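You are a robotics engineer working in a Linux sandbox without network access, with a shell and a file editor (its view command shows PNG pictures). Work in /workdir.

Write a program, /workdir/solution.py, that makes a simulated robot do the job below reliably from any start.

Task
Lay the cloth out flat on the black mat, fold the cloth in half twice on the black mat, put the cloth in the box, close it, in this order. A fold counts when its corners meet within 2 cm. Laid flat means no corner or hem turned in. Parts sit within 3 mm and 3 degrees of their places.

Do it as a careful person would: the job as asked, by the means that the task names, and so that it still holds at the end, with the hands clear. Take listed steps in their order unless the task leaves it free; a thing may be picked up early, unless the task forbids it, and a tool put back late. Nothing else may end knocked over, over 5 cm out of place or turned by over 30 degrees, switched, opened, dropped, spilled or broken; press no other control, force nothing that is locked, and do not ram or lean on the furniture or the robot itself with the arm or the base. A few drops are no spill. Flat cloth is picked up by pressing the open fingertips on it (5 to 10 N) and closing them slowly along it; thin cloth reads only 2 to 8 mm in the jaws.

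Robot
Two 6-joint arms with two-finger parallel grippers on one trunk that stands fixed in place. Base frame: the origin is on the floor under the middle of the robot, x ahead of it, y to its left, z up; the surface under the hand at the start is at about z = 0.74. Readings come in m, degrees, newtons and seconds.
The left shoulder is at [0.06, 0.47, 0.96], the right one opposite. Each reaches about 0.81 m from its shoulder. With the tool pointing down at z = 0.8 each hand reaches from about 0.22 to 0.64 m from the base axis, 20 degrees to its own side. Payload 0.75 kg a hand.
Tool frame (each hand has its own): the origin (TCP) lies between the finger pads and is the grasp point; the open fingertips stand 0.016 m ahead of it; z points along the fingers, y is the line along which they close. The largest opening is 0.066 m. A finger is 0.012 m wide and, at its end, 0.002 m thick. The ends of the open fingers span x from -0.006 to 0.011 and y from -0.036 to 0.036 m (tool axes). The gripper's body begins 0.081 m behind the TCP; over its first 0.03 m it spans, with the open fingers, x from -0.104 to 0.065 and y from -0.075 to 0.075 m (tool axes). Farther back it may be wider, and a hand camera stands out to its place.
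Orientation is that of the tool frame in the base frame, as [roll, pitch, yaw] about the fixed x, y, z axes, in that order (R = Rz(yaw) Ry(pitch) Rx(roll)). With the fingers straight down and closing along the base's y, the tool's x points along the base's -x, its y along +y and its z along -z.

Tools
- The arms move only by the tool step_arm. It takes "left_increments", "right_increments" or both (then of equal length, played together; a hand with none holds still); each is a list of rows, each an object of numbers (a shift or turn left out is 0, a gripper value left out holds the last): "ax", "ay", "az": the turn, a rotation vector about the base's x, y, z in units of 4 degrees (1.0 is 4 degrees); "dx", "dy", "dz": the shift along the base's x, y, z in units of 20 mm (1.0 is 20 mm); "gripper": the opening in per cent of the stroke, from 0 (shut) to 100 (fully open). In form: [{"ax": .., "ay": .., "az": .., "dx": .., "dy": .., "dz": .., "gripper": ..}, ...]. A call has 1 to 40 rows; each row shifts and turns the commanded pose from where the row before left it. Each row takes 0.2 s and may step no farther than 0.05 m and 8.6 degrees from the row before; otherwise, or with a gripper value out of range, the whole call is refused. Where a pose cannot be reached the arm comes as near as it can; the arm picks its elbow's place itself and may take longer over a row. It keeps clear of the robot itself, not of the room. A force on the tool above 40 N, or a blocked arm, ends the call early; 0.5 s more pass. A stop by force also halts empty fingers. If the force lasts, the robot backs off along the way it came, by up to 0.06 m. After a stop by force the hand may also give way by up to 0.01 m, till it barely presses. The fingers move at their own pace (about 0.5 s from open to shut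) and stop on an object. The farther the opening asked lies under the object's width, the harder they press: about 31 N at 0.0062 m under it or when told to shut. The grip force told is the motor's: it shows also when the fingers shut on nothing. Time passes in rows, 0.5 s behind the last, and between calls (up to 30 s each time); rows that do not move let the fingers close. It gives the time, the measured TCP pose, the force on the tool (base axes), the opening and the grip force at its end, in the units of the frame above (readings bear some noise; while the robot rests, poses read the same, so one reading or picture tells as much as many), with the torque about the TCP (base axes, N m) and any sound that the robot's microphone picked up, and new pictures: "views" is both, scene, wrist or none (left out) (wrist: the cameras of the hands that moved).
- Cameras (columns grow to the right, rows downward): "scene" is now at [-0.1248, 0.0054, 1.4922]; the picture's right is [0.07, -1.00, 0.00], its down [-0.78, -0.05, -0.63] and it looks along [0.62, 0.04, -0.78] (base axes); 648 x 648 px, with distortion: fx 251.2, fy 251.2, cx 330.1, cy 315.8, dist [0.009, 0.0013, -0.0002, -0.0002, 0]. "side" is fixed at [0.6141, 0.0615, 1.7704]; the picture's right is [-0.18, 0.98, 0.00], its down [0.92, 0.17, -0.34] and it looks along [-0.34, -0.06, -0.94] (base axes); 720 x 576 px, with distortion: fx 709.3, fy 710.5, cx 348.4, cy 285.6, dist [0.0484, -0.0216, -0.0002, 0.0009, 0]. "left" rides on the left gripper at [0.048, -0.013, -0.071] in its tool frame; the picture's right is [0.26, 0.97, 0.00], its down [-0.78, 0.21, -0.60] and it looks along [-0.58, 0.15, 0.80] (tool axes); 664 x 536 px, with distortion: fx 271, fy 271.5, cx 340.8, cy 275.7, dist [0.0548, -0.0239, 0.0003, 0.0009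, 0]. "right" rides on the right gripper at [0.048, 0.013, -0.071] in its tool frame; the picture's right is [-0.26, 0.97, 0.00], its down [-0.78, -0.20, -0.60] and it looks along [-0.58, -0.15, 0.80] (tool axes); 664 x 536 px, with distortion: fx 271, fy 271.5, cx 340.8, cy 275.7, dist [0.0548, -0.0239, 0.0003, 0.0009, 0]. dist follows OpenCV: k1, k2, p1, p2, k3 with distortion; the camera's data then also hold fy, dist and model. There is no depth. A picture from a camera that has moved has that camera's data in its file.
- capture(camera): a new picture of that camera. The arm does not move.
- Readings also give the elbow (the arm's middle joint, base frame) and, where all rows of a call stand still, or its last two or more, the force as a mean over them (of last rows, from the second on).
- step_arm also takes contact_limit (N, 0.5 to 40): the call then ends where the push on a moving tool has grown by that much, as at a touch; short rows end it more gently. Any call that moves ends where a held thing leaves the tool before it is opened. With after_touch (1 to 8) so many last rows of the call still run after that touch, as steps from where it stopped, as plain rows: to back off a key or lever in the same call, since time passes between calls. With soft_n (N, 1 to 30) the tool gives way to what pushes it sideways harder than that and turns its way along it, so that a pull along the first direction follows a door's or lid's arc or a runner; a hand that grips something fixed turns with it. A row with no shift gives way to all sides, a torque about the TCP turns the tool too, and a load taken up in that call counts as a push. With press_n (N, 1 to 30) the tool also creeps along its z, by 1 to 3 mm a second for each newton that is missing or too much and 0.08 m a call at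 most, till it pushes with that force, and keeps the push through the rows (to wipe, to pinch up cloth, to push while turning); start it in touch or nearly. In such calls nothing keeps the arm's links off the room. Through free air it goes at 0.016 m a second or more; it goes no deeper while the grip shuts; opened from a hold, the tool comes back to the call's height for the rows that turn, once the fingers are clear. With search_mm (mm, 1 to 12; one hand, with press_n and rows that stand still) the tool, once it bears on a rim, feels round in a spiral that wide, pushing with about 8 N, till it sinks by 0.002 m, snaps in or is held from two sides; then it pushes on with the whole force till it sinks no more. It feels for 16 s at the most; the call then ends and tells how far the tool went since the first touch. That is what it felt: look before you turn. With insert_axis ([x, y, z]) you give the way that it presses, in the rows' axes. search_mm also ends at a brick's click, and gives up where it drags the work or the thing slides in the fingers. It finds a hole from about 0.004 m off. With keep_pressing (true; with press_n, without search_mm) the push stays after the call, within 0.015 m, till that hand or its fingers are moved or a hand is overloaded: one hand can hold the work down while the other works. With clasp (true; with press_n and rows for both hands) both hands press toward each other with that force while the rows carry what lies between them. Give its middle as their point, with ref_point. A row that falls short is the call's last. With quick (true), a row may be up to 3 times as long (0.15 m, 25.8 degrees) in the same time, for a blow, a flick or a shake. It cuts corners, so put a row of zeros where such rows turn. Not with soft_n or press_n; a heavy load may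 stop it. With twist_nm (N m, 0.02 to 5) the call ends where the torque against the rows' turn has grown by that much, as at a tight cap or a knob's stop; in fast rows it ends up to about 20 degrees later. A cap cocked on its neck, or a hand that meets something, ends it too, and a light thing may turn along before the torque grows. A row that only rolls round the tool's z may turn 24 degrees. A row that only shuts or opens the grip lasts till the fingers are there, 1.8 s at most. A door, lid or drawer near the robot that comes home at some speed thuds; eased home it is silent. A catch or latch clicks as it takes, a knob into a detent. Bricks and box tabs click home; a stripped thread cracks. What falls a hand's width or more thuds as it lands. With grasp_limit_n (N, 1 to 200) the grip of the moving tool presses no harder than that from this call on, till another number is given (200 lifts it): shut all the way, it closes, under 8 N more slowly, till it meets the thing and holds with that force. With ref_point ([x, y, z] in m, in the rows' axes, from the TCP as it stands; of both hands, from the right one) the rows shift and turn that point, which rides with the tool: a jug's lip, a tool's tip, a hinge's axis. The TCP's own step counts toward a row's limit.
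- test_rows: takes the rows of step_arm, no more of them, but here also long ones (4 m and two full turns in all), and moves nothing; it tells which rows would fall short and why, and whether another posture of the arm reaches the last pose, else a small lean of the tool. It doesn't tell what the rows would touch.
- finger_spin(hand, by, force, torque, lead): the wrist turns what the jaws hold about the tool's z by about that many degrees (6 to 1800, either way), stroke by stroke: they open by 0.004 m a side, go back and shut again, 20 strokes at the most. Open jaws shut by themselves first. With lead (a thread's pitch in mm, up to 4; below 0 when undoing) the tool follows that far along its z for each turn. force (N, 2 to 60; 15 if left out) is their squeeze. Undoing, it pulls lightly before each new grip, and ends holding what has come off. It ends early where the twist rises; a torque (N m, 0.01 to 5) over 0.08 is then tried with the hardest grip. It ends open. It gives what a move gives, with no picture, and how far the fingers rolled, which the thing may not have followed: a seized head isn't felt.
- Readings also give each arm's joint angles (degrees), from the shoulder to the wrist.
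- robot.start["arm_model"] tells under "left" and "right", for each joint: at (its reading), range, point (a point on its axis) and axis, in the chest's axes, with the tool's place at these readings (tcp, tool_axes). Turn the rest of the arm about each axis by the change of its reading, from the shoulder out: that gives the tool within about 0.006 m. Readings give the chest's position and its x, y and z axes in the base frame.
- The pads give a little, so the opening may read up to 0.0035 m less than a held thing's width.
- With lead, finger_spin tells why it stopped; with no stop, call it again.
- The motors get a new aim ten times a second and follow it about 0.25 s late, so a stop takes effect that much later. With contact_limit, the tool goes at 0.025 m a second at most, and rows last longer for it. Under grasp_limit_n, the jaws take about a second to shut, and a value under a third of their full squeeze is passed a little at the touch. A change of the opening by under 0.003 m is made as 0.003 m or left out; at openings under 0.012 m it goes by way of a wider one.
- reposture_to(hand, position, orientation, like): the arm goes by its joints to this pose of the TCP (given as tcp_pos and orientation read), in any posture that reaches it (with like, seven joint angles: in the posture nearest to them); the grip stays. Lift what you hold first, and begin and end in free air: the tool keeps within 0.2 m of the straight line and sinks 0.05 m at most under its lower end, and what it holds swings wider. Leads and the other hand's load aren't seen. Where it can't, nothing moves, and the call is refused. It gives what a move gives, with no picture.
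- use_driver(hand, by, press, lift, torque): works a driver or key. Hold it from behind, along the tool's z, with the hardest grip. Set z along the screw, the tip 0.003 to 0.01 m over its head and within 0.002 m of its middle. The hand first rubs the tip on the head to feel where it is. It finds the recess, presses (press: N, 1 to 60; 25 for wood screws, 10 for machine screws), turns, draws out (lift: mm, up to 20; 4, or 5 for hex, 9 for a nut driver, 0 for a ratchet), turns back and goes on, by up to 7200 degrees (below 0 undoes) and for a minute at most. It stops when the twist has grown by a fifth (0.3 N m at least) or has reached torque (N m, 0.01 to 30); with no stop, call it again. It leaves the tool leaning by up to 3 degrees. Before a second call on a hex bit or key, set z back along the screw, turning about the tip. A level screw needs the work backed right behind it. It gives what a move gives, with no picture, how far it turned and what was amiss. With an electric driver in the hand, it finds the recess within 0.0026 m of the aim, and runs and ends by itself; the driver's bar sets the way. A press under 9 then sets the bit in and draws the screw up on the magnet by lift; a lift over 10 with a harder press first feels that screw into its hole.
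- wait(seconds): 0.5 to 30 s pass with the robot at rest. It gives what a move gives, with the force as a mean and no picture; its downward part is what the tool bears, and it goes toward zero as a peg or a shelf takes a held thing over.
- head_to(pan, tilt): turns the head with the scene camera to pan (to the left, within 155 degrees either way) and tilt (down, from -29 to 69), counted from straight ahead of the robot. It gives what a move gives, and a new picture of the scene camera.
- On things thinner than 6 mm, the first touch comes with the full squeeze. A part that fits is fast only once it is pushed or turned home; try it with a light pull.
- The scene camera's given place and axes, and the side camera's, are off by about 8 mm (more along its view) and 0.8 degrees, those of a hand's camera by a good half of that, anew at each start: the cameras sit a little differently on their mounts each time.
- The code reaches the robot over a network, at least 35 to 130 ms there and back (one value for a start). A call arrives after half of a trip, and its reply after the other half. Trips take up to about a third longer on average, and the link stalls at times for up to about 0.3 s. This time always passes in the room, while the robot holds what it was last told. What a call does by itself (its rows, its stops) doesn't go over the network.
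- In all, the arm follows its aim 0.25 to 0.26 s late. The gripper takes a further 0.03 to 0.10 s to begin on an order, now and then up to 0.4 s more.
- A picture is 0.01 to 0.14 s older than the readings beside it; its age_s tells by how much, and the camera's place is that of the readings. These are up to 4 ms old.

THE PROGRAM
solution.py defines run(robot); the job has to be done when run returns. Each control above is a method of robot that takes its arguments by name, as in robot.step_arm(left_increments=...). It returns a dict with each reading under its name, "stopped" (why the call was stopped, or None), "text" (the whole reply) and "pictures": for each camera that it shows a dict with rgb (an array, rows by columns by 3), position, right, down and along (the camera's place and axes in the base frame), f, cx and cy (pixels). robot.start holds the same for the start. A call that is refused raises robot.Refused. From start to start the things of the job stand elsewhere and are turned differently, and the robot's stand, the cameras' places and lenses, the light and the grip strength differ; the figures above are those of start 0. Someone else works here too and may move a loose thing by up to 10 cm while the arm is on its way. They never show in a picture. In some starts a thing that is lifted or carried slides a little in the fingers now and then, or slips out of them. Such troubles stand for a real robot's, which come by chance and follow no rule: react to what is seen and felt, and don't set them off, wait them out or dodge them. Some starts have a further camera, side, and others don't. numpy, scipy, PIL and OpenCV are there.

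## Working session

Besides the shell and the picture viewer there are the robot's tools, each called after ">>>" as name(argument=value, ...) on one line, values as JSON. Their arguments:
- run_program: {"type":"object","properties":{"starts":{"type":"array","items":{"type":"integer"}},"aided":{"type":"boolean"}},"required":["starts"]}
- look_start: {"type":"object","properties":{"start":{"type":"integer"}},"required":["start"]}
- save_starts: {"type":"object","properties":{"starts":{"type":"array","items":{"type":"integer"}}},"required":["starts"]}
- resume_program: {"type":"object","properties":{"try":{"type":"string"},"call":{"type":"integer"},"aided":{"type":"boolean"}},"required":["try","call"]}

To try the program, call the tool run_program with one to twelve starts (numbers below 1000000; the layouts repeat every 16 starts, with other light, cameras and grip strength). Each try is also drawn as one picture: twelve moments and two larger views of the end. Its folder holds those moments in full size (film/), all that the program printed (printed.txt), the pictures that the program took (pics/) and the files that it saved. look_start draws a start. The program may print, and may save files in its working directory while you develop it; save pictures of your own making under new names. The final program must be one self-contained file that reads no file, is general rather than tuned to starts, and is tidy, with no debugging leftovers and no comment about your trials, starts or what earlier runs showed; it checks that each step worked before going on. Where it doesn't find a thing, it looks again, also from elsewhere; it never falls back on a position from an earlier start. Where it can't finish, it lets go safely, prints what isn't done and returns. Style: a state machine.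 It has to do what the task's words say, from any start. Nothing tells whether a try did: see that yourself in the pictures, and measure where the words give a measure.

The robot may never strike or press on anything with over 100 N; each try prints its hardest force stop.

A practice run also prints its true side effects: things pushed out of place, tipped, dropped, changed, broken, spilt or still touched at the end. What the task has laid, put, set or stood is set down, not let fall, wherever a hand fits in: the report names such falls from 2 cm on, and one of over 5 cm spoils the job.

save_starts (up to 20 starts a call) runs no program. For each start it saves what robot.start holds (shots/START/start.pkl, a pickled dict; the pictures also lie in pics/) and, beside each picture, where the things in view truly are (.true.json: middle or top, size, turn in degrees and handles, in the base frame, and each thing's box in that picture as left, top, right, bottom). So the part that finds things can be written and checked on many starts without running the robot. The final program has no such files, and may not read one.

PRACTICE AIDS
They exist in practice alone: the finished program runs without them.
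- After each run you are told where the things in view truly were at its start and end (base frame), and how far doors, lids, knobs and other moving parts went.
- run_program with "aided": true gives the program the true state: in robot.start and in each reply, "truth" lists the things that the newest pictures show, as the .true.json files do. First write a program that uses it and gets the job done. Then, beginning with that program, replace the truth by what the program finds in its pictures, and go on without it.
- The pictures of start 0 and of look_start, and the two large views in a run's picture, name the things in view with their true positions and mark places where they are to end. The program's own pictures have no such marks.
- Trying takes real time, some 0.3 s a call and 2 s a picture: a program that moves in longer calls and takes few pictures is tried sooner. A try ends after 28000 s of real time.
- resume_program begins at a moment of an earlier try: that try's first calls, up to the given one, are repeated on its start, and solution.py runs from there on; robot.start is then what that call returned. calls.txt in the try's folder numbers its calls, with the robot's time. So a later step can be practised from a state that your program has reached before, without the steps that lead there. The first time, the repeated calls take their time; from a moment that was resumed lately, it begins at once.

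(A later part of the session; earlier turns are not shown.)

```bash
cd /workdir; cat src/c_rigid.py src/d_room.py
```

```text
# ---------------------------------------------------------------- box and lid in pictures

def mat_colour(view):
    """Median colour of the dark, grey pixels on the table."""
    xs, ys = np.meshgrid(np.linspace(0.26, 0.8, 50), np.linspace(-0.55, 0.55, 90))
    values, seen = sample(view, view.rgb, np.c_[xs.ravel(), ys.ravel(), np.full(xs.size, TABLE)])
    values = values[seen & (values.max(1) - values.min(1) < 0.3 * values.max(1))]
    if len(values) < 20:
        return np.full(3, 70.0)
    return np.median(values[values.sum(1) <= np.percentile(values.sum(1), 45)], axis=0)


def balanced(view):
    """The picture in units of the mat's colour."""
    if not hasattr(view, "relative"):
        view.relative = (view.rgb / np.maximum(mat_colour(view), 8.0)).astype(np.float32)
    return view.relative


def sample(view, image, points):
    """Values of the image at these points in space, and which of them are in plain view."""
    pixels = view.project(points)
    height, width = view.free.shape
    seen = ((np.asarray(points).reshape(-1, 3) - view.C) @ view.R[:, 2] > 0.02)
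    seen &= (pixels > 1).all(1) & (pixels < [width - 2, height - 2]).all(1)
    pixels = np.where(seen[:, None], pixels, 0.0)
    seen &= view.free[pixels[:, 1].astype(int), pixels[:, 0].astype(int)]
    planes = [image] if image.ndim == 2 else [image[..., k] for k in range(image.shape[2])]
    values = [ndimage.map_coordinates(plane, pixels.T[::-1], order=1, output=float) for plane in planes]
    return (values[0] if image.ndim == 2 else np.stack(values, 1)), seen


def score_image(view, kind):
    """Near 1 on the lid or the box, near 0 on the mat."""
    im = balanced(view)
    if kind == "lid":
        return np.clip((im[..., 2] - np.maximum(im[..., 0], 0.8 * im[..., 1]) - 0.15) / 1.0, 0, 1.6)
    return np.clip(im.min(2) - 0.8 * (im.max(2) - im.min(2)) - 0.6, 0, 2.0)


def block(kind, place, foot=TABLE):
    """Corners of the lid's plate or of the box."""
    heights = LID_PLATE if kind == "lid" else (0.0, BOX_HEIGHT)
    return np.array([at_height(c, foot + z) for z in heights for c in square(np.asarray(place), BOX_HALF)])


def trace(view, score, vertices, reach, pose=None):
    """Edge points near the outline of a block: (normalised point, first vertex, second vertex)."""
    C, R = view.C, view.R
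    if pose is not None:
        view.C, view.R = pose
    ring = ConvexHull(view.project(vertices)).vertices
    middle = view.project(vertices.mean(0))[0]
    found = [np.zeros((0, 4))]
    offsets = np.arange(-reach, reach + 0.01, 0.5)
    smooth = cv2.GaussianBlur(np.minimum(score, 1.0) if reach > 5 else score, (0, 0), 0.6 + reach / 30)
    for a, b in zip(ring, np.roll(ring, -1)):
        upright = norm(vertices[a] - vertices[b]) < 0.1
        in_shadow = max(a, b) < 4 and norm(vertices[4] - vertices[0]) > 0.02
        if upright or in_shadow:
            continue
        along = np.linspace(0.06, 0.94, 24)[:, None]
        points = vertices[a] + (vertices[b] - vertices[a]) * along
        _, seen = sample(view, smooth, points)
        pixels = view.project(points)
        normals = np.array([unit(across(t)) for t in np.gradient(pixels, axis=0)])
        normals *= np.sign(((pixels - middle) * normals).sum(1))[:, None]
        line = pixels[:, None] + normals[:, None] * offsets[None, :, None]
        at = [line[..., 1], line[..., 0]]
        drop = -np.gradient(ndimage.map_coordinates(smooth, at, order=1, mode="nearest"), axis=1)
        drop *= ndimage.map_coordinates(view.free.astype(np.uint8), at, order=0)
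        for i in np.flatnonzero(seen):
            k = int(drop[i].argmax())
            near = slice(max(0, k - 4), k + 5)
            if drop[i, near].sum() > 0.2 and 0 < k < len(offsets) - 1:
                weights = np.maximum(drop[i, near] - 0.3 * drop[i, k], 0)
                edge = pixels[i] + normals[i] * (weights @ offsets[near] / weights.sum())
                found.append(np.r_[view.normalised(edge)[0], a, b][None])
    view.C, view.R = C, R
    return np.vstack(found)


def misfit(pose, vertices, edge, f):
    """Distances in pixels from traced edge points to the block's edges."""
    c = (vertices - pose[0]) @ pose[1]
    lines = np.cross(c[edge[:, 2].astype(int)], c[edge[:, 3].astype(int)])
    return f * ((lines[:, :2] * edge[:, :2]).sum(1) + lines[:, 2]) / np.hypot(lines[:, 0], lines[:, 1])


def lock_on(view, kind, place):
    """Traces a block's outline although the camera's pose is only roughly known."""
    score, vertices = score_image(view, kind), block(kind, place)
    reaches = (48, 24, 10, 4) if view.q is not None else (4,)
    shift = np.zeros(6)

    def pose(x):
        return view.C + x[:3] / 1000, turn(x[3:]) @ view.R

    for reach in reaches:
        edge = trace(view, score, vertices, reach, pose(shift))
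        if len(edge) < 16:
            return edge[:0]
        spread = max(0.5, reach / 8)
        shift = least_squares(lambda x: np.r_[misfit(pose(x), vertices, edge, view.f) / spread, x[:3] / 30, x[3:] / 6],
                              shift, loss="cauchy").x
    return edge[np.abs(misfit(pose(shift), vertices, edge, view.f)) < 1.2]


def fit_place(views, kind, place, reaches, foot=TABLE):
    """The place (x, y, yaw) of the lid or box that fits calibrated views, and how much of its outline agrees."""
    place = np.array(place, float)
    scores = [score_image(view, kind) for view in views]
    scale = np.array([0.001, 0.001, 0.5])

    def errors(x):
        vertices = block(kind, place + x * scale, foot)
        return np.concatenate([misfit((v.C, v.R), vertices, e, v.f) for v, e in zip(views, edges)])

    for reach in reaches:
        edges = [trace(v, s, block(kind, place, foot), reach) for v, s in zip(views, scores)]
        if sum(map(len, edges)) < 16:
            return place, 0
        step = least_squares(lambda x: np.r_[errors(x) / max(0.5, reach / 6), x / 50], np.zeros(3), loss="cauchy").x
        good = int((np.abs(errors(step)) < 1.5).sum())
        place = place + step * scale
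    return place, good


def search_block(view, kind, foot=TABLE):
    """Rough place of the lid or the box anywhere on the table, or None."""
    cell = 0.006
    xs, ys = np.meshgrid(np.arange(0.06, 0.96, cell), np.arange(-0.78, 0.78, cell), indexing="ij")
    height = foot + (LID_PLATE[1] if kind == "lid" else BOX_HEIGHT / 2)
    values, seen = sample(view, np.minimum(score_image(view, kind), 1.0), np.c_[xs.ravel(), ys.ravel(), np.full(xs.size, height)])
    top = (values * seen).reshape(xs.shape).astype(np.float32)
    grid = np.stack(np.meshgrid(*[np.arange(-36, 37) * cell] * 2, indexing="ij"), -1)
    allowed = (xs > 0.24) & (xs < 0.78) & (np.abs(ys) < 0.58)
    best = (0.0, None)
    for yaw in np.arange(0, 90, 5.0):
        u, v = grid @ direction(yaw), grid @ across(direction(yaw))
        means = [cv2.filter2D(top, -1, (k / k.sum()).astype(np.float32)) for k in
                 [(np.abs(u) < 0.104) & (np.abs(v) < 0.104)] +
                 [(np.abs(a - 0.135) < 0.02) & (np.abs(b) < 0.108) for a, b in ((u, v), (-u, v), (v, u), (-v, u))]]
        around = np.sort(means[1:], axis=0)
        contrast = (means[0] - 0.2 * around[3] - 0.5 * around[2] - 0.15 * (around[1] + around[0])) * allowed
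        k = np.unravel_index(contrast.argmax(), contrast.shape)
        if contrast[k] > best[0]:
            best = (contrast[k], np.array([xs[k], ys[k], yaw]))
    return best[1] if best[0] > 0.3 else None


def handle_heading(views, place, foot=TABLE):
    """Heading of the lid's handle: its top is lighter than what lies close around it."""
    lengthwise = np.r_[-0.026:-0.0139:7j, 0.014:0.026:7j]
    contrasts = []
    for yaw in (place[2], place[2] + 90.0):
        u, v = direction(yaw), across(direction(yaw))
        total = 0.0
        for view in views:
            light = np.log(view.rgb.mean(2) + 4.0)
            lines = [sample(view, light, [at_height(place[:2] + a * u + b * v, foot + LID_HEIGHT) for a in lengthwise])
                     for b in (-0.013, -0.004, 0.004, 0.013)]
            seen = np.all([line[1] for line in lines], axis=0)
            total += ((lines[1][0] + lines[2][0] - lines[0][0] - lines[3][0]) * seen).sum()
        contrasts.append(total)
    return place[2] + 90.0 * int(np.argmax(contrasts))


def calibrate(rig, sightings, places):
    """Fits the arms' and cameras' errors, and the places of box and lid, to their outlines.

    sightings are (kind, view); returns the places and, for each sighting, whether it agrees.
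    """
    joint, mount, base = [1.2, 0.7, 0.7, 2.0, 2.0, 2.0], [4, 4, 7, 0.5, 0.5, 0.5], [7, 5, 3]
    spread = np.r_[joint, mount, base, joint, mount, base, [8, 8, 12, 0.9, 0.9, 0.9], [60, 60, 15] * 2]

    def apply(x):
        x = x * spread
        rig.arms["left"].correct(x[:15])
        rig.arms["right"].correct(x[15:30])
        rig.scene_error = x[30:36]
        return {kind: places[kind] + y * [0.001, 0.001, 1] for kind, y in (("lid", x[36:39]), ("box", x[39:]))}

    def errors(x):
        blocks = {kind: block(kind, place) for kind, place in apply(x).items()}
        return [misfit(rig.pose_of(view), blocks[kind], edge, view.f) for (kind, view), edge in zip(sightings, edges)]

    def solve(x, scale):
        return least_squares(lambda x: np.concatenate(errors(x) + [x * 0.7]), x, loss="cauchy", f_scale=scale, max_nfev=15).x

    x = np.zeros(len(spread))
    apply(x)
    edges = [lock_on(rig.place_view(view), kind, places[kind])[::2]
             if view.name in ("scene", NEAREST_HAND[kind]) else np.zeros((0, 4)) for kind, view in sightings]
    for scale in (15.0, 4.0, 1.5):
        x = solve(x, scale)
    for reach, scale in ((16, 2.0), (7, 1.0), (4, 0.8)):
        found = apply(x)
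        edges = [trace(rig.place_view(view), score_image(view, kind), block(kind, found[kind]), min(reach, 16 if view.q is not None else 4))
                 for kind, view in sightings]
        x = solve(x, scale)
    agrees = [int((np.abs(e) < 1.0).sum()) >= max(14, 0.6 * len(e)) for e in errors(x)]
    found = apply(x)
    rig.take(rig.reply)
    return found, agrees


# ---------------------------------------------------------------- room for the hands

def hand_outline():
    """Points on the gripper's rail, motor, camera and wrist, in the tool frame."""
    parts = (((-0.030, 0.028), np.linspace(-0.076, 0.076, 9), (-0.066, -0.105)),
             (np.linspace(-0.108, -0.03, 5), (-0.026, 0.026), (-0.092, -0.14)),
             ((0.035, 0.064), (-0.026, 0.0, 0.026), (-0.060,)),
             ((-0.035, 0.035), (-0.035, 0.035), (-0.16, -0.22)))
    return np.array([(x, y, z) for xs, ys, zs in parts for x in xs for y in ys for z in zs])


class Room:
    """What stands round the cloth, and hand poses that keep clear of it."""
    HAND = hand_outline()
    FIXTURES = (((-0.33, 0.0, 0.0), (0.5, 2.0), 0.835),      # the robot's own stand
                ((1.32, 0.0, 0.0), (0.5, 2.0), 2.0),         # the wall behind the table
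                ((0.5, 1.10, 0.0), (2.0, 0.5), 2.0),         # the wall at its left
                ((0.85, 0.55, 0.0), (0.21, 0.22), 0.89))     # what is stored in their corner

    def __init__(self, rig):
        self.rig = rig
        self.places = {}

    def obstacles(self, without=()):
        solids = list(self.FIXTURES)
        if "box" in self.places and "box" not in without:
            solids.append((self.places["box"], (BOX_HALF, BOX_HALF), TABLE + BOX_HEIGHT))
        if "lid" in self.places and "lid" not in without:
            solids.append((self.places["lid"], (BOX_HALF, BOX_HALF), TABLE + LID_PLATE[1]))
            solids.append((self.places["lid"], (0.03, 0.009), TABLE + LID_HEIGHT))
        return solids

    def gaps(self, points, without=()):
        """Distance of each point from the nearest obstacle; below zero inside it."""
        gaps = []
        for place, half, top in self.obstacles(without):
            u = direction(place[2])
            d = points[:, :2] - np.asarray(place[:2])
            out = np.c_[np.abs(d @ u) - half[0], np.abs(d @ across(u)) - half[1], points[:, 2] - top]
            gaps.append(np.linalg.norm(np.maximum(out, 0), axis=1) + np.minimum(out.max(1), 0))
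        return np.min(gaps, axis=0)

    def floor_gaps(self, points, without=()):
        """The same for points (x, y) on the mat."""
        points = np.asarray(points, float).reshape(-1, 2)
        return self.gaps(np.c_[points, np.full(len(points), TABLE - 1.0)], without)

    def clearance(self, p, R, opening=0.0, without=()):
        body = p + self.HAND @ R.T
        fingers = p + np.vstack([finger_points(opening, 1), finger_points(opening, -1)]) @ R.T
        return min(self.gaps(np.vstack([body, fingers]), without).min(), body[:, 2].min() - TABLE)

    def pose(self, side, tip, closing, opening=0.0, level=True, without=(), least=0.0):
        """The most upright pose with the fingertips at `tip`, or None.

        With `level` the hand leans only about its closing line, so that both fingers meet the mat.
        """
        arm = self.rig.arms[side]
        outward = unit((tip - arm.shoulder)[:2])
        for lean in np.arange(least, 46.0 if level else 76.0, 3.0):
            if level:
                choices = [hand_axes(closing, lean * s) for s in (1, -1)]
                choices.sort(key=lambda R: -R[:2, 2] @ outward)
            else:
                choices = [turn(at_height(-across(outward) * lean, 0.0)) @ hand_axes(closing)]
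            for R in choices:
                p = tip - R @ [0.002, 0.0, TIP] + UP * 0.008 * math.sin(math.radians(lean))
                if arm.margin(p, R) > 2.5 and self.clearance(p, R, opening, without) > 0.006:
                    return p, R
        return None

    def grips(self, side, point, closing, opening, leeway=0, height=TABLE, without=()):
        """Ways to set both fingertips down round this point, the easiest first.

        They close along the heading `closing`, give or take `leeway` degrees.
        """
        arm, found = self.rig.arms[side], []
        ahead = self.natural(side, point, None)
        for off in range(-leeway, leeway + 1, 15):
            for flip in (0.0, 180.0):
                line = ahead + wrap(closing + off + flip - ahead)
                for lean in range(-42, 43, 6):
                    tip = at_height(point, height + 0.007 * abs(math.sin(math.radians(lean))))
                    pose = with_tip(tip, hand_axes(line, lean))
                    if min(arm.margin(*raised(pose, rise)) for rise in (0.0, 0.06)) > 2.5 and self.clearance(*pose, opening, without) > 0.006:
                        found.append(Grip(side, pose, line, opening, abs(lean) + 0.6 * abs(off) + abs(line - ahead) / 15))
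        return sorted(found, key=lambda grip: grip.cost)

    def together(self, lefts, rights, gap):
        """The easiest two of these grips that leave room for each other, or None."""
        if not (lefts and rights):
            return None
        lefts, rights = lefts[:40], rights[:40]
        spaces = self.rig.spaces([grip.pose for grip in lefts], [grip.pose for grip in rights])
        costs = np.where(spaces > gap, np.hypot.outer([grip.cost for grip in lefts], [grip.cost for grip in rights]), np.inf)
        a, b = np.unravel_index(costs.argmin(), costs.shape)
        return [lefts[a], rights[b]] if np.isfinite(costs[a, b]) else None

    def leanings(self, side, tip, axes, without=()):
        """(lean, pose) for each reachable way to lean these tool axes with the fingertips at `tip`."""
        found = []
        for lean in (0, 6, 12, 20, 28, 36, 44, 55):
            for towards in range(0, 360, 30) if lean else (0,):
                pose = with_tip(tip, leaned(axes, direction(towards), lean))
                if self.rig.arms[side].margin(*pose) > 2.5 and self.clearance(*pose, without=without) > 0.006:
                    found.append((lean, pose))
        return found

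    def pair(self, tips, axes, last, steady):
        """Poses of two hands close together; the `steady` one keeps its tool axes if it can."""
        options = {side: [(lean * (4.0 if side == steady else 1.0) + 0.5 * norm(turn_vector(pose[1] @ last[side][1].T)), pose)
                          for lean, pose in self.leanings(side, tips[side], axes[side])] for side in SIDES}
        if all(options.values()):
            (left_costs, lefts), (right_costs, rights) = (zip(*options[side]) for side in SIDES)
            costs = np.where(self.rig.spaces(lefts, rights) > 0.012, np.add.outer(left_costs, right_costs), np.inf)
            a, b = np.unravel_index(costs.argmin(), costs.shape)
            if np.isfinite(costs[a, b]):
                return {"left": lefts[a], "right": rights[b]}
        raise Trouble("the hands have no room beside each other")

    def natural(self, side, point, closing):
        """Of the two headings along a closing line, the one that turns the wrist less."""
        ahead = heading(np.asarray(point)[:2] - self.rig.arms[side].shoulder[:2]) + 90.0
        return ahead if closing is None else ahead + wrap(closing - ahead, 180.0)


def lean_of(pose):
    return math.degrees(math.acos(min(1.0, -pose[1][2, 2])))


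def raised(pose, height):
    return pose[0] + UP * height, pose[1]


def moved(pose, shift):
    return pose[0] + at_height(shift, 0.0), pose[1]


def tip_of(pose):
    return pose[0] + pose[1] @ [0.002, 0.0, TIP]


def with_tip(tip, R):
    return tip - R @ [0.002, 0.0, TIP], R


def leaned(R, towards, degrees):
    """Tool axes turned so that the fingers point more to the given side."""
    return turn(at_height(-across(towards) * degrees, 0.0)) @ R


def tilted(pose, towards, rise, opening):
    """The pose with the finger on the given side higher than the other by `rise`."""
    sine = min(0.2, rise / (opening + 0.002))
    return with_tip(tip_of(pose) + UP * sine * (opening + 0.002) / 2, leaned(pose[1], towards, math.degrees(math.asin(sine))))


class Grip:
    """Where and how one hand sets its open fingers down."""

    def __init__(self, side, pose, closing, opening, cost):
        self.side, self.pose, self.closing, self.opening, self.cost = side, pose, closing, opening, cost
```

```bash
cd /workdir; cat src/e_sight.py src/f_hands.py
```

```text
# ---------------------------------------------------------------- the cloth in pictures

def yellowness(view):
    """Above zero on the cloth, below zero elsewhere."""
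    if not hasattr(view, "yellow"):
        red, green, blue = cv2.GaussianBlur(balanced(view), (0, 0), 0.7).transpose(2, 0, 1)
        strength = red - blue - 0.25 * red - 0.28
        hue = 8.0 * (green - blue - 0.6 * (red - blue))
        view.yellow = np.clip(np.minimum(strength, hue), -0.5, 0.5)
    return view.yellow


class Outline:
    """The cloth's outline on the mat: what every view that sees a spot takes for cloth."""
    CELL = 0.002
    ORIGIN = np.array([0.14, -0.64])
    SHAPE = (360, 630)

    def __init__(self, views, height=0.002):
        cells = np.indices(self.SHAPE).reshape(2, -1).T
        points = np.c_[self.ORIGIN + cells * self.CELL, np.full(len(cells), TABLE + height)]
        score = np.full(len(cells), np.inf)
        for view in views:
            values, seen = sample(view, yellowness(view), points)
            score = np.where(seen, np.minimum(score, values), score)
        self.views = views
        self.seen = np.isfinite(score).reshape(self.SHAPE)
        mask = ndimage.binary_closing(self.seen & (score.reshape(self.SHAPE) > 0), iterations=1)
        labels, count = ndimage.label(mask)
        self.mask = ndimage.binary_fill_holes(labels == 1 + np.argmax(np.bincount(labels.ravel(), minlength=2)[1:]))
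        self.area = float(self.mask.sum()) * self.CELL ** 2
        self.points = self.ORIGIN + np.argwhere(self.mask) * self.CELL
        self.middle = self.points.mean(0) if self.area else None
        self.rim = self.trace_rim() if self.area else None

    def cells(self, points):
        return tuple(np.clip(np.round((points - self.ORIGIN) / self.CELL).astype(int), 0, np.array(self.SHAPE) - 1).T)

    def seen_at(self, points):
        return self.seen[self.cells(points)]

    def covers(self, points):
        return self.mask[self.cells(points)]

    def trace_rim(self):
        """The outline as points one cell apart, counter-clockwise."""
        rim = max(cv2.findContours(self.mask.astype(np.uint8), cv2.RETR_EXTERNAL, cv2.CHAIN_APPROX_NONE)[0], key=len)
        rim = ndimage.gaussian_filter1d(self.ORIGIN + rim[:, 0, ::-1] * self.CELL, 1.0, axis=0, mode="wrap")
        closed = np.vstack([rim, rim[:1]])
        way = np.r_[0, np.cumsum(np.linalg.norm(np.diff(closed, axis=0), axis=1))]
        steps = np.arange(0, max(way[-1], self.CELL), self.CELL)
        rim = np.c_[np.interp(steps, way, closed[:, 0]), np.interp(steps, way, closed[:, 1])]
        return rim if (rim[:, 0] * np.roll(rim[:, 1], -1) - rim[:, 1] * np.roll(rim[:, 0], -1)).sum() > 0 else rim[::-1]

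    def angles(self, span):
        """The inner angle at each rim point between the points `span` before and behind it."""
        k = round(span / self.CELL)
        ahead, back = np.roll(self.rim, -k, axis=0) - self.rim, np.roll(self.rim, k, axis=0) - self.rim
        start = np.degrees(np.arctan2(ahead[:, 1], ahead[:, 0]))
        angle = (np.degrees(np.arctan2(back[:, 1], back[:, 0])) - start) % 360
        return angle, start + angle / 2

    def tips(self):
        """Places where the outline sticks out, each with how little it looks like a free corner."""
        (fine, _), (middle, inward), (wide, _) = self.angles(0.010), self.angles(0.026), self.angles(0.046)
        sharp = 0.6 * fine + 0.4 * middle
        found = []
        for i in np.flatnonzero((sharp == ndimage.minimum_filter1d(sharp, 25, mode="wrap")) & (middle < 150)):
            bow = 0.0
            for way in (1, -1):
                side = self.rim[(i + way * np.arange(2, 24)) % len(self.rim)]
                bow += np.abs((side - side[0]) @ across(unit(side[-1] - side[0]))).max()
            doubt = abs(middle[i] - 88) / 25 + abs(wide[i] - 85) / 30 + max(0.0, fine[i] - 105) / 15 + bow / 0.008
            found.append(Tip(i, self.rim[i], -direction(inward[i]), doubt))
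        return sorted(found, key=lambda tip: tip.doubt)

    def corners(self):
        """Where the lines of the four edges meet: near left, near right, far right, far left."""
        corners = cv2.boxPoints(cv2.minAreaRect(self.points.astype(np.float32))).astype(float)
        for reach in (0.03, 0.012, 0.006):
            lines = []
            for a, b in zip(corners, np.roll(corners, -1, axis=0)):
                u = unit(b - a)
                share = (self.rim - a) @ u / max(norm(b - a), 1e-6)
                edge = self.rim[(np.abs(share - 0.5) < 0.35) & (np.abs((self.rim - a) @ across(u)) < reach)]
                line = cv2.fitLine(edge.astype(np.float32), cv2.DIST_HUBER, 0.002, 1e-4, 1e-4).ravel() if len(edge) > 5 else np.r_[u, a]
                lines.append(line.astype(float) if abs(line[:2] @ u) > 0.9 else np.r_[u, a])
            corners = np.array([a[2:] + a[:2] * np.linalg.lstsq(np.c_[a[:2], -b[:2]], b[2:] - a[2:], rcond=None)[0][0]
                                for a, b in zip(np.roll(lines, 1, axis=0), lines)])
        if across(corners[1] - corners[0]) @ (corners[2] - corners[1]) < 0:
            corners = corners[::-1]
        return np.roll(corners, -int(np.argmin((corners + np.roll(corners, -1, axis=0))[:, 0])), axis=0)


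class Tip:
    def __init__(self, index, point, outward, doubt):
        self.index, self.point, self.outward, self.doubt = index, point, outward, doubt


# ---------------------------------------------------------------- looking round

class Eyes:
    """Takes the cameras to where they see a thing, and keeps the room's places up to date."""
    HEAD = (0.0, 45.0)

    def __init__(self, rig, room):
        self.rig, self.room = rig, room

    def viewpoint(self, side, target, distance, roll=0.0, least=0, beyond=-1.0):
        """The most upright free pose that shows the target from at least `beyond` to the hand's own side."""
        for lean in range(least, 70, 4):
            pose = self.rig.viewpoint(side, target, distance, lean, roll)
            if self.rig.arms[side].margin(*pose) > 2.0 and self.room.clearance(*pose) > 0.02 and pose[0][1] * SIGN[side] > beyond:
                return pose
        return None

    def views_from(self, poses):
        poses = {side: pose for side, pose in poses.items() if pose}
        if poses:
            self.rig.swing(poses, rest=2)
        return [self.rig.look(side) for side in poses]

    def turn_head(self, pan, tilt):
        self.rig.take(self.rig.robot.head_to(pan=pan, tilt=tilt))

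    def lookouts(self):
        """Views of the whole table: from the head first, then from elsewhere."""
        self.rig.park(opening=0.0)
        yield self.rig.look("scene")
        for pan in (25.0, -25.0):
            self.turn_head(pan, self.HEAD[1] + 8.0)
            view = self.rig.look("scene")
            self.turn_head(*self.HEAD)
            yield view
        for y in (0.35, 0.12):
            yield from self.views_from({side: self.viewpoint(side, at_height((0.48, y * SIGN[side]), TABLE), 0.45, beyond=0.12) for side in SIDES})

    def search(self, kind, foot=TABLE):
        """Rough place of the lid or the box."""
        for view in self.lookouts():
            place = search_block(view, kind, foot)
            if place is not None:
                place, agreeing = fit_place([view], kind, place, (8, 4) if view.q is None else (30, 12, 5), foot)
                if agreeing:
                    return place
        raise Trouble("the %s is nowhere to be seen" % kind)

    def survey(self):
        """Finds box and lid, and calibrates arms and cameras on their outlines."""
        rig = self.rig
        self.turn_head(*self.HEAD)
        for _ in range(3):
            places = {kind: self.search(kind) for kind in NEAREST_HAND}
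            targets = {side: at_height(places[kind], TABLE + 0.02) for kind, side in NEAREST_HAND.items()}
            kinds = {side: kind for kind, side in NEAREST_HAND.items()}
            scene = rig.look("scene")
            sightings = [(kind, scene) for kind in places]
            for distance, lean, roll in ((0.42, 35, 0), (0.34, 20, 65), (0.30, -8, 40), (0.36, 5, -20), (0.33, 20, -70), (0.27, 10, 0)):
                poses = {side: self.viewpoint(side, targets[side], distance, roll * SIGN[side], lean) for side in SIDES}
                sightings += [(kinds[view.name], view) for view in self.views_from(poses)]
            for side in SIDES:
                rig.park()
                for distance, roll in ((0.36, 0), (0.32, 50), (0.32, -50)):
                    pose = self.viewpoint(side, targets[OTHER[side]], distance, roll)
                    sightings += [(kinds[OTHER[side]], view) for view in self.views_from({side: pose})]
            rig.park()
            places, agrees = calibrate(rig, sightings, places)
            log('SURVEY', places, np.array(agrees) * 1)  #dev
            own = [[agree for (kind, view), agree in zip(sightings, agrees) if view.name == side and kind == kinds[side]] for side in SIDES]
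            if all(agrees[:2]) and all(len(flags) >= 4 and sum(flags) >= len(flags) - 1 for flags in own):
                self.room.places = places
                return
        raise Trouble("the cameras do not agree on box and lid")

    def find(self, kind, side, foot=TABLE):
        """Place of the lid (with its handle's heading) or the box, as this hand's camera sees it."""
        place = self.room.places[kind]
        for attempt in range(4):
            if attempt:
                place = self.search(kind, foot)
            self.rig.park([OTHER[side]])
            views = []
            for distance, roll in ((0.33, 40.0), (0.30, -30.0)):
                views += self.views_from({side: self.viewpoint(side, at_height(place, foot + 0.02), distance, roll + 10.0 * attempt)})
            if not views:
                continue
            place, agreeing = fit_place(views, kind, place, (16, 7, 4), foot)
            log('FIND', kind, side, place, agreeing)  #dev
            if agreeing >= 50 * len(views):
                if kind == "lid":
                    place[2] = handle_heading(views, place, foot)
                self.room.places[kind] = place
                return place
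        raise Trouble("the %s cannot be made out" % kind)

    def watch(self, view):
        """Notices where box or lid have been moved."""
        for kind, place in self.room.places.items():
            if view.q is None and fit_place([view], kind, place, (4,))[1] < 25:
                found = search_block(view, kind)
                log('WATCH', kind, place, found)  #dev
                if found is not None:
                    self.room.places[kind] = fit_place([view], kind, found, (8, 4))[0]

    def cloth(self, height=0.002):
        """The cloth's outline, from two to four views of the hands' cameras."""
        for view in self.lookouts():
            rough = Outline([view], 0.01)
            if rough.area > 0.004:
                self.watch(view)
                break
        else:
            raise Trouble("the cloth is nowhere to be seen")
        low, high = rough.points.min(0), rough.points.max(0)
        middle, reach = (low + high) / 2, max(0.04, (high[0] - low[0]) / 2 - 0.07)
        views = []
        for ahead in (-reach - 0.02, reach - 0.02) if norm(high - low) > 0.26 or rough.area < 0.02 else (-0.05,):
            poses = {}
            for side in SIDES:
                target = at_height(middle + [ahead, 0.03 * SIGN[side]], TABLE)
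                roll = 0.8 * heading(target - self.rig.arms[side].shoulder)
                poses[side] = self.viewpoint(side, target, 0.42, roll, beyond=middle[1] * SIGN[side] + 0.11)
            views += self.views_from(poses)
        outline = Outline(views, height)
        if (outline.seen_at(rough.points)).mean() < 0.99:
            outline = Outline(views + [view], height)
        if outline.area < 0.003:
            raise Trouble("the cloth cannot be made out")
        JOB.record(outline)  #dev
        return outline


# ---------------------------------------------------------------- handling cloth

class Hands:
    """Pinches, carries, stretches and lays cloth."""
    PRESS = 9.0               # newtons on the mat during a pinch
    HELD = 0.0009             # least opening with cloth in the jaws

    def __init__(self, rig, room):
        self.rig, self.room, self.arms = rig, room, rig.arms
        self.closing = {}

    def pose(self, side):
        return self.arms[side].p.copy(), self.arms[side].R.copy()

    def tip(self, side):
        return tip_of(self.pose(side))

    def holds(self, side):
        return self.HELD < self.arms[side].opening < 0.02

    def span(self):
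        return norm(self.tip("left") - self.tip("right"))

    def touch_down(self, poses, force=PRESS, settle=True):
        """Sets the fingertips on what lies under them and presses."""
        if settle:
            self.rig.settle({side: raised(pose, 0.014) for side, pose in poses.items()}, within=0.0015, tries=2)
            self.rig.go({side: raised(pose, 0.002) for side, pose in poses.items()}, step=0.005, contact=True)
        for _ in range(5):
            heights = {side: self.arms[side].p[2] for side in poses}
            for side, (p, R) in poses.items():
                self.arms[side].goal = self.arms[side].q.copy()
            self.rig.play({side: [(self.arms[side].goal, None, force)] * 2 for side in poses}, contact=True)
            if max(heights[side] - self.arms[side].p[2] for side in poses) < 0.0012:
                break

    def rub(self, paths, force=PRESS):
        """Follows paths of (pose, opening) pressed on the mat; what the hands lag is added to their aim."""
        extra = {side: UP * (self.arms[side].p[2] - path[0][0][0][2]) for side, path in paths.items()}
        length = len(next(iter(paths.values())))
        for first in range(1, length + 4, 4):
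            parts = {side: path[first:first + 4] or path[-1:] * 2 for side, path in paths.items()}
            rows = {side: [(self.arms[side].joints_for(p + extra[side], R), opening, force) for (p, R), opening in part]
                    for side, part in parts.items()}
            for _ in range(4):
                if self.rig.play(rows, contact=True):
                    break
                rows = {side: part[-1:] * 2 for side, part in rows.items()}
            for side, part in parts.items():
                lag = extra[side][:2] + (part[-1][0][0] - self.arms[side].p)[:2]
                extra[side][:2] = lag * min(1.0, 0.02 / max(norm(lag), 1e-9))

    def approach(self, grips):
        """Brings the open fingers over their places; hands close together come in from outside."""
        opening = max(grip.opening for grip in grips)
        outward = {grip.side: np.zeros(2) for grip in grips}
        if len(grips) == 2 and norm(grips[0].pose[0] - grips[1].pose[0]) < 0.27:
            outward = {a.side: unit(a.pose[0] - b.pose[0])[:2] * 0.06 for a, b in (grips, grips[::-1])}
        self.rig.swing({grip.side: raised(moved(grip.pose, outward[grip.side]), 0.13) for grip in grips}, opening, rest=0)
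        self.rig.go({grip.side: raised(grip.pose, 0.07) for grip in grips})

    def pinch(self, grips, lift=0.03):
        """From over their places, takes the cloth with these grips and lifts it; True if every hand holds."""
        self.closing.update({grip.side: grip.closing for grip in grips})
        self.touch_down({grip.side: grip.pose for grip in grips})
        self.rub({grip.side: [(grip.pose, opening) for opening in np.linspace(grip.opening, 0.0, 9)] for grip in grips})
        self.keep_going({grip.side: [raised(grip.pose, lift)] for grip in grips}, step=0.01)
        log('  PINCH', {g.side: (self.arms[g.side].opening, round(lean_of(g.pose))) for g in grips})  #dev
        return all(self.holds(grip.side) for grip in grips)

    def keep_going(self, routes, **options):
        """Follows the routes, and takes them up again where a stop was only cloth shifting."""
        for _ in range(4):
            if self.rig.follow(routes, **options) or not self.rig.slipped():
                break
            side = next(iter(routes))
            ends = np.array([pose[0] for pose in routes[side]])
            k = int(np.linalg.norm(ends - self.arms[side].p, axis=1).argmin())
            if k + 1 < len(ends) and (self.arms[side].p - ends[k]) @ (ends[k + 1] - ends[k]) > 0:
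                k += 1
            routes = {side: route[k:] for side, route in routes.items()}

    def carrying(self, side, point, without=()):
        """The pose in which this hand holds its cloth at a point, or None."""
        closing = self.closing[side]
        ahead = self.room.natural(side, point, None)
        for back in (0, 20, 40, 60, 90):
            pose = self.room.pose(side, np.asarray(point, float), closing - math.copysign(back, closing - ahead),
                                  level=False, without=without)
            if pose:
                return pose
        return None

    def carry(self, routes, step=0.022, without=(), **options):
        """Takes the fingertips along routes = {side: points}."""
        poses = {side: [self.carrying(side, point, without) for point in points] for side, points in routes.items()}
        if any(pose is None for route in poses.values() for pose in route):
            raise Trouble("the cloth's way is out of reach")
        self.keep_going(poses, step=step, **options)

    def abreast(self, y, span, way, **options):
        """Carries an edge of the cloth, square to the robot, through the points (x, z) of the way."""
        self.carry({side: [(x, y + SIGN[side] * span / 2, z) for x, z in way] for side in SIDES}, **options)

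    def square_up(self):
        """Notes that the held edge is to be turned square to the robot."""
        twist = wrap(90.0 - heading(self.tip("left") - self.tip("right")))
        for side in SIDES:
            self.closing[side] += twist

    def stretch(self, limit):
        """Moves the hands apart until the cloth holds them back; returns their distance."""
        poses = {side: self.arms[side].pose_at(self.arms[side].goal) for side in SIDES}
        along = unit(poses["left"][0] - poses["right"][0])
        lags, pulled = [], 0.0
        while self.span() < limit and pulled < 0.3 and all(map(self.holds, SIDES)):
            pulled += 0.016
            self.rig.go({side: (p + along * SIGN[side] * pulled / 2, R) for side, (p, R) in poses.items()}, contact=True)
            lags.append(pulled - self.span())
            if self.rig.stopped or lags[-1] - min(lags) > 0.008:
                break
        return self.span()

    def let_go(self, sides, opening=0.04):
        self.rig.play({side: [(self.arms[side].goal, opening * t, 0.0) for t in (0.3, 0.6, 1, 1)] for side in sides})
        self.lift_off(sides)

    def lift_off(self, sides):
        routes = {side: [raised(self.pose(side), 0.03), raised(self.pose(side), 0.11)] for side in sides}
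        self.keep_going(routes, step=0.02, rest=0)
```

```bash
cd /workdir; cat src/g_box.py src/g_spread.py; cat dev/devhdr.py dev/common.py dev/e34.py dev/mk.sh dev/mkr.sh
```

```text
# ---------------------------------------------------------------- box and lid

def taken_along(pose, place, goal, rise=0.0):
    """The pose of a hand once it has taken a thing from one place (x, y, yaw) to another."""
    Z = rot_z(goal[2] - place[2])
    return at_height(goal, rise) + Z @ (pose[0] - at_height(place, 0.0)), Z @ pose[1]


class Mover:
    """Slides the box by a wall and carries the lid by its handle."""
    HANDLE = (0.013, 0.022)       # openings of the jaws on the lid's handle
    WALL = (0.0012, 0.009)        # and on the wall of the box
    SEAT = BOX_HEIGHT - LID_PLATE[0]

    def __init__(self, rig, room, eyes):
        self.rig, self.room, self.eyes = rig, room, eyes

    def jaws(self, side, opening):
        self.rig.play({side: [(self.rig.arms[side].goal, opening, 0.0)] * 4}, contact=True)

    def holds(self, side, openings):
        return openings[0] < self.rig.arms[side].opening < openings[1]

    def plan(self, grips, place, goals, rise=0.0):
        """The easiest grip, and the goal, with which the thing can be taken all the way."""
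        options = [(grip.cost + abs(goal[2] - place[2]) / 12, grip, goal) for grip in grips for goal in goals]
        for _, grip, goal in sorted(options, key=lambda option: option[0]):
            arm = self.rig.arms[grip.side]
            way = [taken_along(grip.pose, place, place + (goal - place) * t, rise) for t in np.linspace(0, 1, 13)]
            joints = np.array([arm.joints_for(*pose) for pose in way])
            if min(arm.margin(*pose) for pose in way) > 1.5 and np.abs(np.diff(joints, axis=0)).max() < 90.0:
                return grip, goal
        raise Trouble("no grip takes it all the way")

    def grasp(self, grip, openings):
        """Shuts the jaws on what lies under the grip; False, with the hand clear again, if it is not there."""
        rig, side = self.rig, grip.side
        rig.swing({side: raised(grip.pose, 0.11)}, grip.opening, rest=0)
        rig.go({side: raised(grip.pose, 0.035)})
        if rig.settle({side: grip.pose}, step=0.008, tries=2) and norm(rig.arms[side].p - grip.pose[0]) < 0.006:
            self.jaws(side, max(0.0, openings[0] - 0.005))
            log('  GRASP', side, rig.arms[side].opening, (rig.arms[side].p - grip.pose[0]) * 1000)  #dev
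            if self.holds(side, openings):
                return True
        self.release(side, grip.opening)
        return False

    def release(self, side, opening):
        arm = self.rig.arms[side]
        self.jaws(side, opening)
        self.rig.follow({side: [raised((arm.p, arm.R), 0.03), raised((arm.p, arm.R), 0.11)]}, step=0.02, rest=0)

    def slide_box(self, spot):
        """One go at sliding the box to this spot."""
        box = self.eyes.find("box", "left")
        outward = max((direction(box[2] + 90.0 * k) for k in range(4)), key=lambda way: way @ (spot - box[:2]))
        grips = self.room.grips("left", box[:2] + outward * (BOX_HALF - 0.0025), heading(outward), 0.035,
                                height=TABLE + BOX_HEIGHT - 0.02, without=("box",))
        grip, goal = self.plan(grips, box, [np.r_[spot, box[2]]])
        if self.grasp(grip, self.WALL):
            end = taken_along(grip.pose, box, goal)
            self.rig.follow({"left": [raised(grip.pose, 0.003), raised(end, 0.003), end]}, step=0.015, contact=True)
            self.release("left", 0.03)
            self.room.places["box"] = goal

    def take_lid(self, side, goals, foot=TABLE, rise=0.0):
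        """Grasps the handle; returns the lid's place, the grip and the goal it suits, or None."""
        lid = self.eyes.find("lid", side, foot)
        grips = self.room.grips(side, lid, lid[2] + 90.0, 0.05, height=foot + LID_PLATE[1] + 0.005, without=("lid",))
        goals = [np.r_[goal[:2], lid[2] + wrap(goal[2] - lid[2]) + extra] for goal in goals for extra in (-360.0, 0.0, 360.0)]
        grip, goal = self.plan(grips, lid, goals, rise)
        return (lid, grip, goal) if self.grasp(grip, self.HANDLE) else None

    def move_lid(self, side, goals):
        """One go at setting the lid down at one of these places on the mat."""
        taken = self.take_lid(side, goals)
        if taken:
            lid, grip, goal = taken
            way = [taken_along(grip.pose, lid, lid + (goal - lid) * t, 0.016) for t in np.linspace(0, 1, 5)]
            if self.rig.follow({side: way}, step=0.02):
                self.rig.go({side: taken_along(grip.pose, lid, goal)}, step=0.006, contact=True)
                self.room.places["lid"] = goal
            self.release(side, grip.opening)

    def close_box(self):
        """One go at setting the lid on the box."""
        rig, arm = self.rig, self.rig.arms["left"]
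        box = self.eyes.find("box", "left")
        taken = self.take_lid("left", [box + [0.0, 0.0, 90.0 * k] for k in range(4)], rise=BOX_HEIGHT)
        if not taken:
            return
        lid, grip, goal = taken
        held = arm.p.copy(), arm.R.copy()
        rig.follow({"left": [taken_along(held, lid, lid + (goal - lid) * t, BOX_HEIGHT + 0.018) for t in np.linspace(0, 1, 5)]}, step=0.018)
        seat = taken_along(held, lid, goal, self.SEAT)
        rig.settle({"left": raised(seat, 0.016)}, within=0.0007, tries=4)
        log('  OVER', (arm.p - seat[0]) * 1000, turn_vector(arm.R @ seat[1].T), arm.opening, JOB.get('box lid'), JOB.get('cloth box')); JOB.dump([rig.look('left'), rig.look('scene')], 'over')  #dev
        rig.go({"left": raised(seat, -0.002)}, step=0.003, contact=True)
        log('  SEAT', (arm.p - seat[0]) * 1000, turn_vector(arm.R @ seat[1].T), arm.force, JOB.get('box lid'), JOB.get('cloth box'))  #dev
        self.release("left", grip.opening)
        self.room.places["lid"] = goal

# ---------------------------------------------------------------- spreading

class Spreader:
    """Takes the cloth by two corners, lets it hang between the hands and lays it down trailing."""
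    LANE = -0.02                  # y of the laid cloth's middle
    NEAR, FAR = 0.275, 0.56       # x of the hands at the end of a lay towards or away from the robot
    INSET, OPENING = 0.022, 0.040

    def __init__(self, rig, room, eyes, hands):
        self.rig, self.room, self.eyes, self.hands = rig, room, eyes, hands
        self.held = []            # where the corners that were held last have been laid
        self.chance = np.random.default_rng(0)

    def corner_grips(self, side, tip):
        """Closing across the corner's diagonal leaves its tip straight."""
        return self.room.grips(side, tip.point - tip.outward * self.INSET, heading(tip.outward) + 90.0, self.OPENING, leeway=30)

    def choose(self, outline):
        """The tips to take, by hand, and the grips for them; corners that hung free are the safest."""
        tips = outline.tips()[:8]
        doubts = [tip.doubt + self.chance.normal(0.0, 0.2) + 3.5 * any(norm(tip.point - p) < 0.07 for p in self.held) for tip in tips]
        grips = [{side: self.corner_grips(side, tip) for side in SIDES} for tip in tips]
        pairs = []
        for a, left in enumerate(tips):
            for b, right in enumerate(tips):
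                gap = norm(left.point - right.point)
                if gap > 0.08 and (left.point - right.point)[1] > -0.3 * gap:
                    pairs.append((doubts[a] + doubts[b] + 60 * max(0.0, gap - 0.33) + 10 * max(0.0, 0.24 - gap), a, b))
        pairs.sort()
        for cost, a, b in pairs:
            both = self.room.together(grips[a]["left"], grips[b]["right"], 0.04)
            if both and cost < pairs[0][0] + 4.0:
                return {"left": tips[a], "right": tips[b]}, both
        single = [(doubt + options[side][0].cost / 30 - 8.0 * SIGN[side] * (tip.point - outline.middle)[1], k, side)
                  for k, (tip, doubt, options) in enumerate(zip(tips, doubts, grips)) for side in SIDES if options[side]]
        if not single:
            raise Trouble("the cloth is out of reach")
        _, k, side = min(single)
        return {side: tips[k]}, grips[k][side][:1]

    def step(self, outline):
        """One go at opening the cloth further."""
        tips, grips = self.choose(outline)
        JOB.chosen(tips, grips)  #dev
        if len(grips) == 1:
            self.rig.park([OTHER[grips[0].side]])
        self.hands.approach(grips)
        if not self.hands.pinch(grips, lift=0.02):
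            self.hands.let_go(list(tips))
        elif len(grips) == 1:
            self.draw_out(grips[0].side)
        else:
            line = tips["left"].point - tips["right"].point
            self.lay(tips, 1.0 if (outline.middle - tips["left"].point) @ across(line) > 0 else -1.0)

    def draw_out(self, side):
        """Draws one held corner to the near side of its own hand."""
        hands = self.hands
        end = np.array([0.30, self.LANE + 0.16 * SIGN[side]])
        hands.carry({side: [at_height(hands.tip(side), 0.86), at_height(end, 0.80), at_height(end, 0.755)]})
        hands.let_go([side])
        self.held = []

    def lay(self, tips, way):
        """Lays the cloth with the hands going away from the robot (way 1) or towards it (way -1)."""
        hands = self.hands
        span = max(0.19, hands.span() - 0.03)
        hands.carry({side: [at_height(hands.tip(side), 0.86)] for side in SIDES}, rest=0)
        for side in SIDES:
            hands.closing[side] += wrap(SIGN[side] * (90.0 - 45.0 * way) - heading(tips[side].outward))
        end = self.FAR if way > 0 else self.NEAR
        hands.abreast(self.LANE, span, [(0.42 - 0.05 * way, 1.07)])
        span = hands.stretch(0.40)
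        JOB.hung(span)  #dev
        span = min(span - 0.010, 0.38)
        hands.abreast(self.LANE, span, [(end - way * back, z) for back, z in
                                        ((0.32, 1.07), (0.29, 1.0), (0.13, 0.83), (0.04, 0.775), (0.0, 0.752))])
        self.held = [hands.tip(side)[:2] for side in SIDES]
        hands.let_go(SIDES)

import pickle, builtins, time as _time
np.set_printoptions(precision=4, suppress=True, linewidth=170)
LOG = open("log.txt", "w")
def log(*a): builtins.print(*a, file=LOG, flush=True)
def thing(r, n):
    t = [t for t in r.get('truth', []) if t['name'] == n]
    return t[0] if t else None
import sys
TRACE = open("trace.txt", "w")
def trace_call(rig, rows):
    f = sys._getframe(2); names = []
    while f and f.f_code.co_name != 'run' and len(names) < 6: names.append(f.f_code.co_name); f = f.f_back
    builtins.print('%.1f' % rig.reply['time'], len(next(iter(rows.values()))), '<'.join(names), *['%s %s o%.4f f%s' % (k[0], tip_of((a.p, a.R)).round(3), a.opening, a.force.round()) for k, a in rig.arms.items() if k + '_increments' in rows], rig.stopped or '', file=TRACE, flush=True)

def save_state(rig, room, tag='state', extra=None):
    arms = {}
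    for s, a in rig.arms.items():
        d = dict(a.__dict__); d['lens'] = {k: v for k, v in a.lens.items() if k != 'rgb'}; arms[s] = d
    pickle.dump(dict(arms=arms, scene=rig.scene_error, places=room.places, extra=extra, t=rig.reply['time']), open(tag + '.pkl', 'wb'))
    log('SAVED', tag, 'time', rig.reply['time'])

def load_state(robot):
    import base64
    st = pickle.loads(base64.b64decode(STATE))
    rig = Rig.__new__(Rig); rig.robot = robot; rig.arms = {}; rig.scene_error = st['scene']; rig.stopped = ''
    for s, d in st['arms'].items():
        a = Arm.__new__(Arm); a.push = 0.0; a.__dict__.update(d); rig.arms[s] = a
    rig.take(robot.wait(seconds=0.5))
    for a in rig.arms.values(): a.rebase()
    room = Room(rig); room.places = st['places']
    return rig, room, st['extra']

def topview(view, centre, half=0.06, px=400, z=0.742):
    g = np.stack(np.meshgrid(np.linspace(half, -half, px), np.linspace(half, -half, px), indexing='ij'), -1).reshape(-1, 2) + np.asarray(centre)[:2]
    v, seen = sample(view, view.rgb, np.c_[g, np.full(len(g), z)])
    return (v * seen[:, None]).reshape(px, px, 3)[..., ::-1].astype(np.uint8).copy()

SHOTS = []
def shot(im, text=''):
    im = im.copy(); cv2.putText(im, text, (4, 18), 0, 0.6, (0, 0, 255), 2); SHOTS.append(im); cv2.imwrite('shot%02d.png' % len(SHOTS), im)
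def mosaic(views,c,half=0.21,px=420,z=0.743):
    g=np.stack(np.meshgrid(np.linspace(half,-half,px),np.linspace(half,-half,px),indexing='ij'),-1).reshape(-1,2)+c
    P=np.c_[g,np.full(len(g),z)]; best=np.full(len(g),1e9); out=np.zeros((len(g),3))
    for v in views:
        im=balanced(v); val,seen=sample(v,im,P); gain=2.9/np.median(im[yellowness(v)>0.3][:,0]) if (yellowness(v)>0.3).sum()>50 else 1
        cost=np.linalg.norm(P[:,:2]-v.C[:2],axis=1)+(5 if v.name=='scene' else 0); cost[~seen]=1e9
        k=cost<best; out[k]=val[k]*gain; best[k]=cost[k]
    return np.clip(out*72,0,255).reshape(px,px,3)[...,::-1].astype(np.uint8).copy(), lambda p:(int((half-(p[1]-c[1]))/(2*half)*px),int((half-(p[0]-c[0]))/(2*half)*px))

class Lab:
    def __init__(s, rig, room):
        s.rig, s.room = rig, room; s.n = 0; s.t = None; s.oc = np.zeros((4, 3)); s.text = ''
        s.aided = 'truth' in rig.robot.start
    def get(s, name):
        if not s.aided: return None
        for cam in ('side', 'scene'):
            try: t = thing(s.rig.robot.capture(camera=cam), name)
            except s.rig.robot.Refused: continue
            if t: return t
    def truth(s, text=''):
        t = s.t = s.get('cloth')
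        if not t: return
        s.oc = oc = np.array(t['own_corners'])
        log('TRUTH', text, 't=%.0f' % s.rig.reply['time'], 'open', t['lies_open'], 'top', t['top_z'], 'sides', [round(1000 * norm(oc[i] - oc[i - 1])) for i in range(4)], 'max', round(1000 * max(norm(a - b) for a in oc for b in oc)), t['own_corners'])
        return oc
    def dump(s, views, tag='snap', **more):
        s.n += 1
        pickle.dump(dict(views=[{k: v for k, v in w.__dict__.items() if k not in ('relative', 'yellow')} for w in views], truth=s.t, places=s.room.places, text=s.text, **more), open('%s%02d.pkl' % (tag, s.n), 'wb'))
    def record(s, o):
        s.truth('look %d %s' % (s.n + 1, s.text)); s.dump(o.views)
        lo, hi = o.points.min(0), o.points.max(0)
        im, s.px = mosaic(o.views, (lo + hi) / 2, max(0.14, (hi - lo).max() / 2 + 0.03), 480)
        if s.t:
            for i, p in enumerate(s.oc): cv2.circle(im, s.px(p), 2, (0, 0, 255), -1); cv2.putText(im, str(i), (s.px(p)[0] + 4 + 9 * (i % 2), s.px(p)[1] + 12 * (i // 2)), 0, 0.45, (255, 255, 255), 1)
        shot(im, '%d %s %.2f' % (s.n, s.text, s.t['lies_open'] if s.t else -1)); s.last = len(SHOTS)
    def mark(s, points, colour=(0, 255, 0)):
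        im = SHOTS[s.last - 1]
        for p in points: cv2.circle(im, s.px(p), 9, colour, 2)
        cv2.imwrite('shot%02d.png' % s.last, im)
    def label(s, p):
        d = np.linalg.norm(s.oc[:, :2] - p, axis=1); return 'c%d/%dmm' % (d.argmin(), 1000 * d.min())
    def chosen(s, tips, grips):
        log('CHOSEN', [(k, s.label(t.point), round(t.doubt, 1)) for k, t in tips.items()], [(round(g.closing), round(lean_of(g.pose)), round(g.cost)) for g in grips]); s.mark([t.point for t in tips.values()])
    def hung(s, span):
        log('SPAN', round(span, 3), [s.rig.arms[k].opening for k in SIDES])
    def side_shot(s, text):
        shot(s.rig.look('scene').rgb[130:430, 190:490, ::-1].repeat(2, 0).repeat(2, 1), text)
    def close_up(s, side, text):
        a = s.rig.arms[side]; v = s.rig.look(side); u = v.project(tip_of((a.p, a.R)))[0].astype(int)
        shot(cv2.resize(v.rgb[u[1] - 150:u[1] + 150, u[0] - 150:u[0] + 150, ::-1], None, fx=1.6, fy=1.6), text)
def setup(robot):
    global JOB, rig, room, L, E, H, S, M
    rig = Rig(robot); room = Room(rig); JOB = L = Lab(rig, room)
    E = Eyes(rig, room); H = Hands(rig, room); S = Spreader(rig, room, E, H); M = Mover(rig, room, E)

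def clear():
    for _ in range(4):
        if square(room.places['lid'], BOX_HALF)[:, 1].max() < -0.30: break
        M.move_lid('right', [np.array([0.36, -0.47, 90.0 * k]) for k in range(4)]); rig.park(); E.watch(rig.look('scene'))
    for _ in range(4):
        if square(room.places['box'], BOX_HALF)[:, 1].min() > 0.225: break
        M.slide_box(np.array([0.41, 0.39])); rig.park(); E.watch(rig.look('scene'))
    log('CLEARED', room.places, L.get('box lid'), L.get('cloth box'))

def run(robot):
    setup(robot); E.survey(); style = int(abs(robot.start['left_tcp_pos'][0]) * 1e4) % 3
    log('STYLE', style); L.text = 'ABC'[style]
    clear()
    if style == 0: S.INSET, S.OPENING = 0.016, 0.05
    if style == 1: S.INSET, S.OPENING = 0.024, 0.044
    if style == 2: S.corner_grips = lambda side, tip: room.grips(side, tip.point - tip.outward * 0.02, heading(tip.outward), 0.05, leeway=30)
    for it in range(7):
        o = E.cloth(); save_state(rig, room, 's%d' % it, S.held)
        if it == 6: break
        try: S.step(o)
        except Trouble as e:
            log('TROUBLE', e); H.let_go(SIDES)
#!/bin/bash
cd /workdir; cat src/[a-y]_*.py dev/devhdr.py dev/common.py "$@" > solution.py; python3 -m py_compile solution.py && echo built
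#!/bin/bash
# mkr.sh RUN TAG files...
cd /workdir; run=$1; tag=$2; shift; shift
python3 - <<P
import base64,pickle,re
b=open('runs/$run/$tag.pkl','rb').read(); t=pickle.loads(b)['t']
open('dev/_state.py','w').write('STATE=%r\n'%base64.b64encode(b).decode())
print('time',t)
for l in open('runs/$run/calls.txt'):
    if re.search(r'\b%s\b'%re.escape('%.1f'%t),l[:60]): print(l[:100].rstrip())
P
dev/mk.sh dev/_state.py "$@"
```

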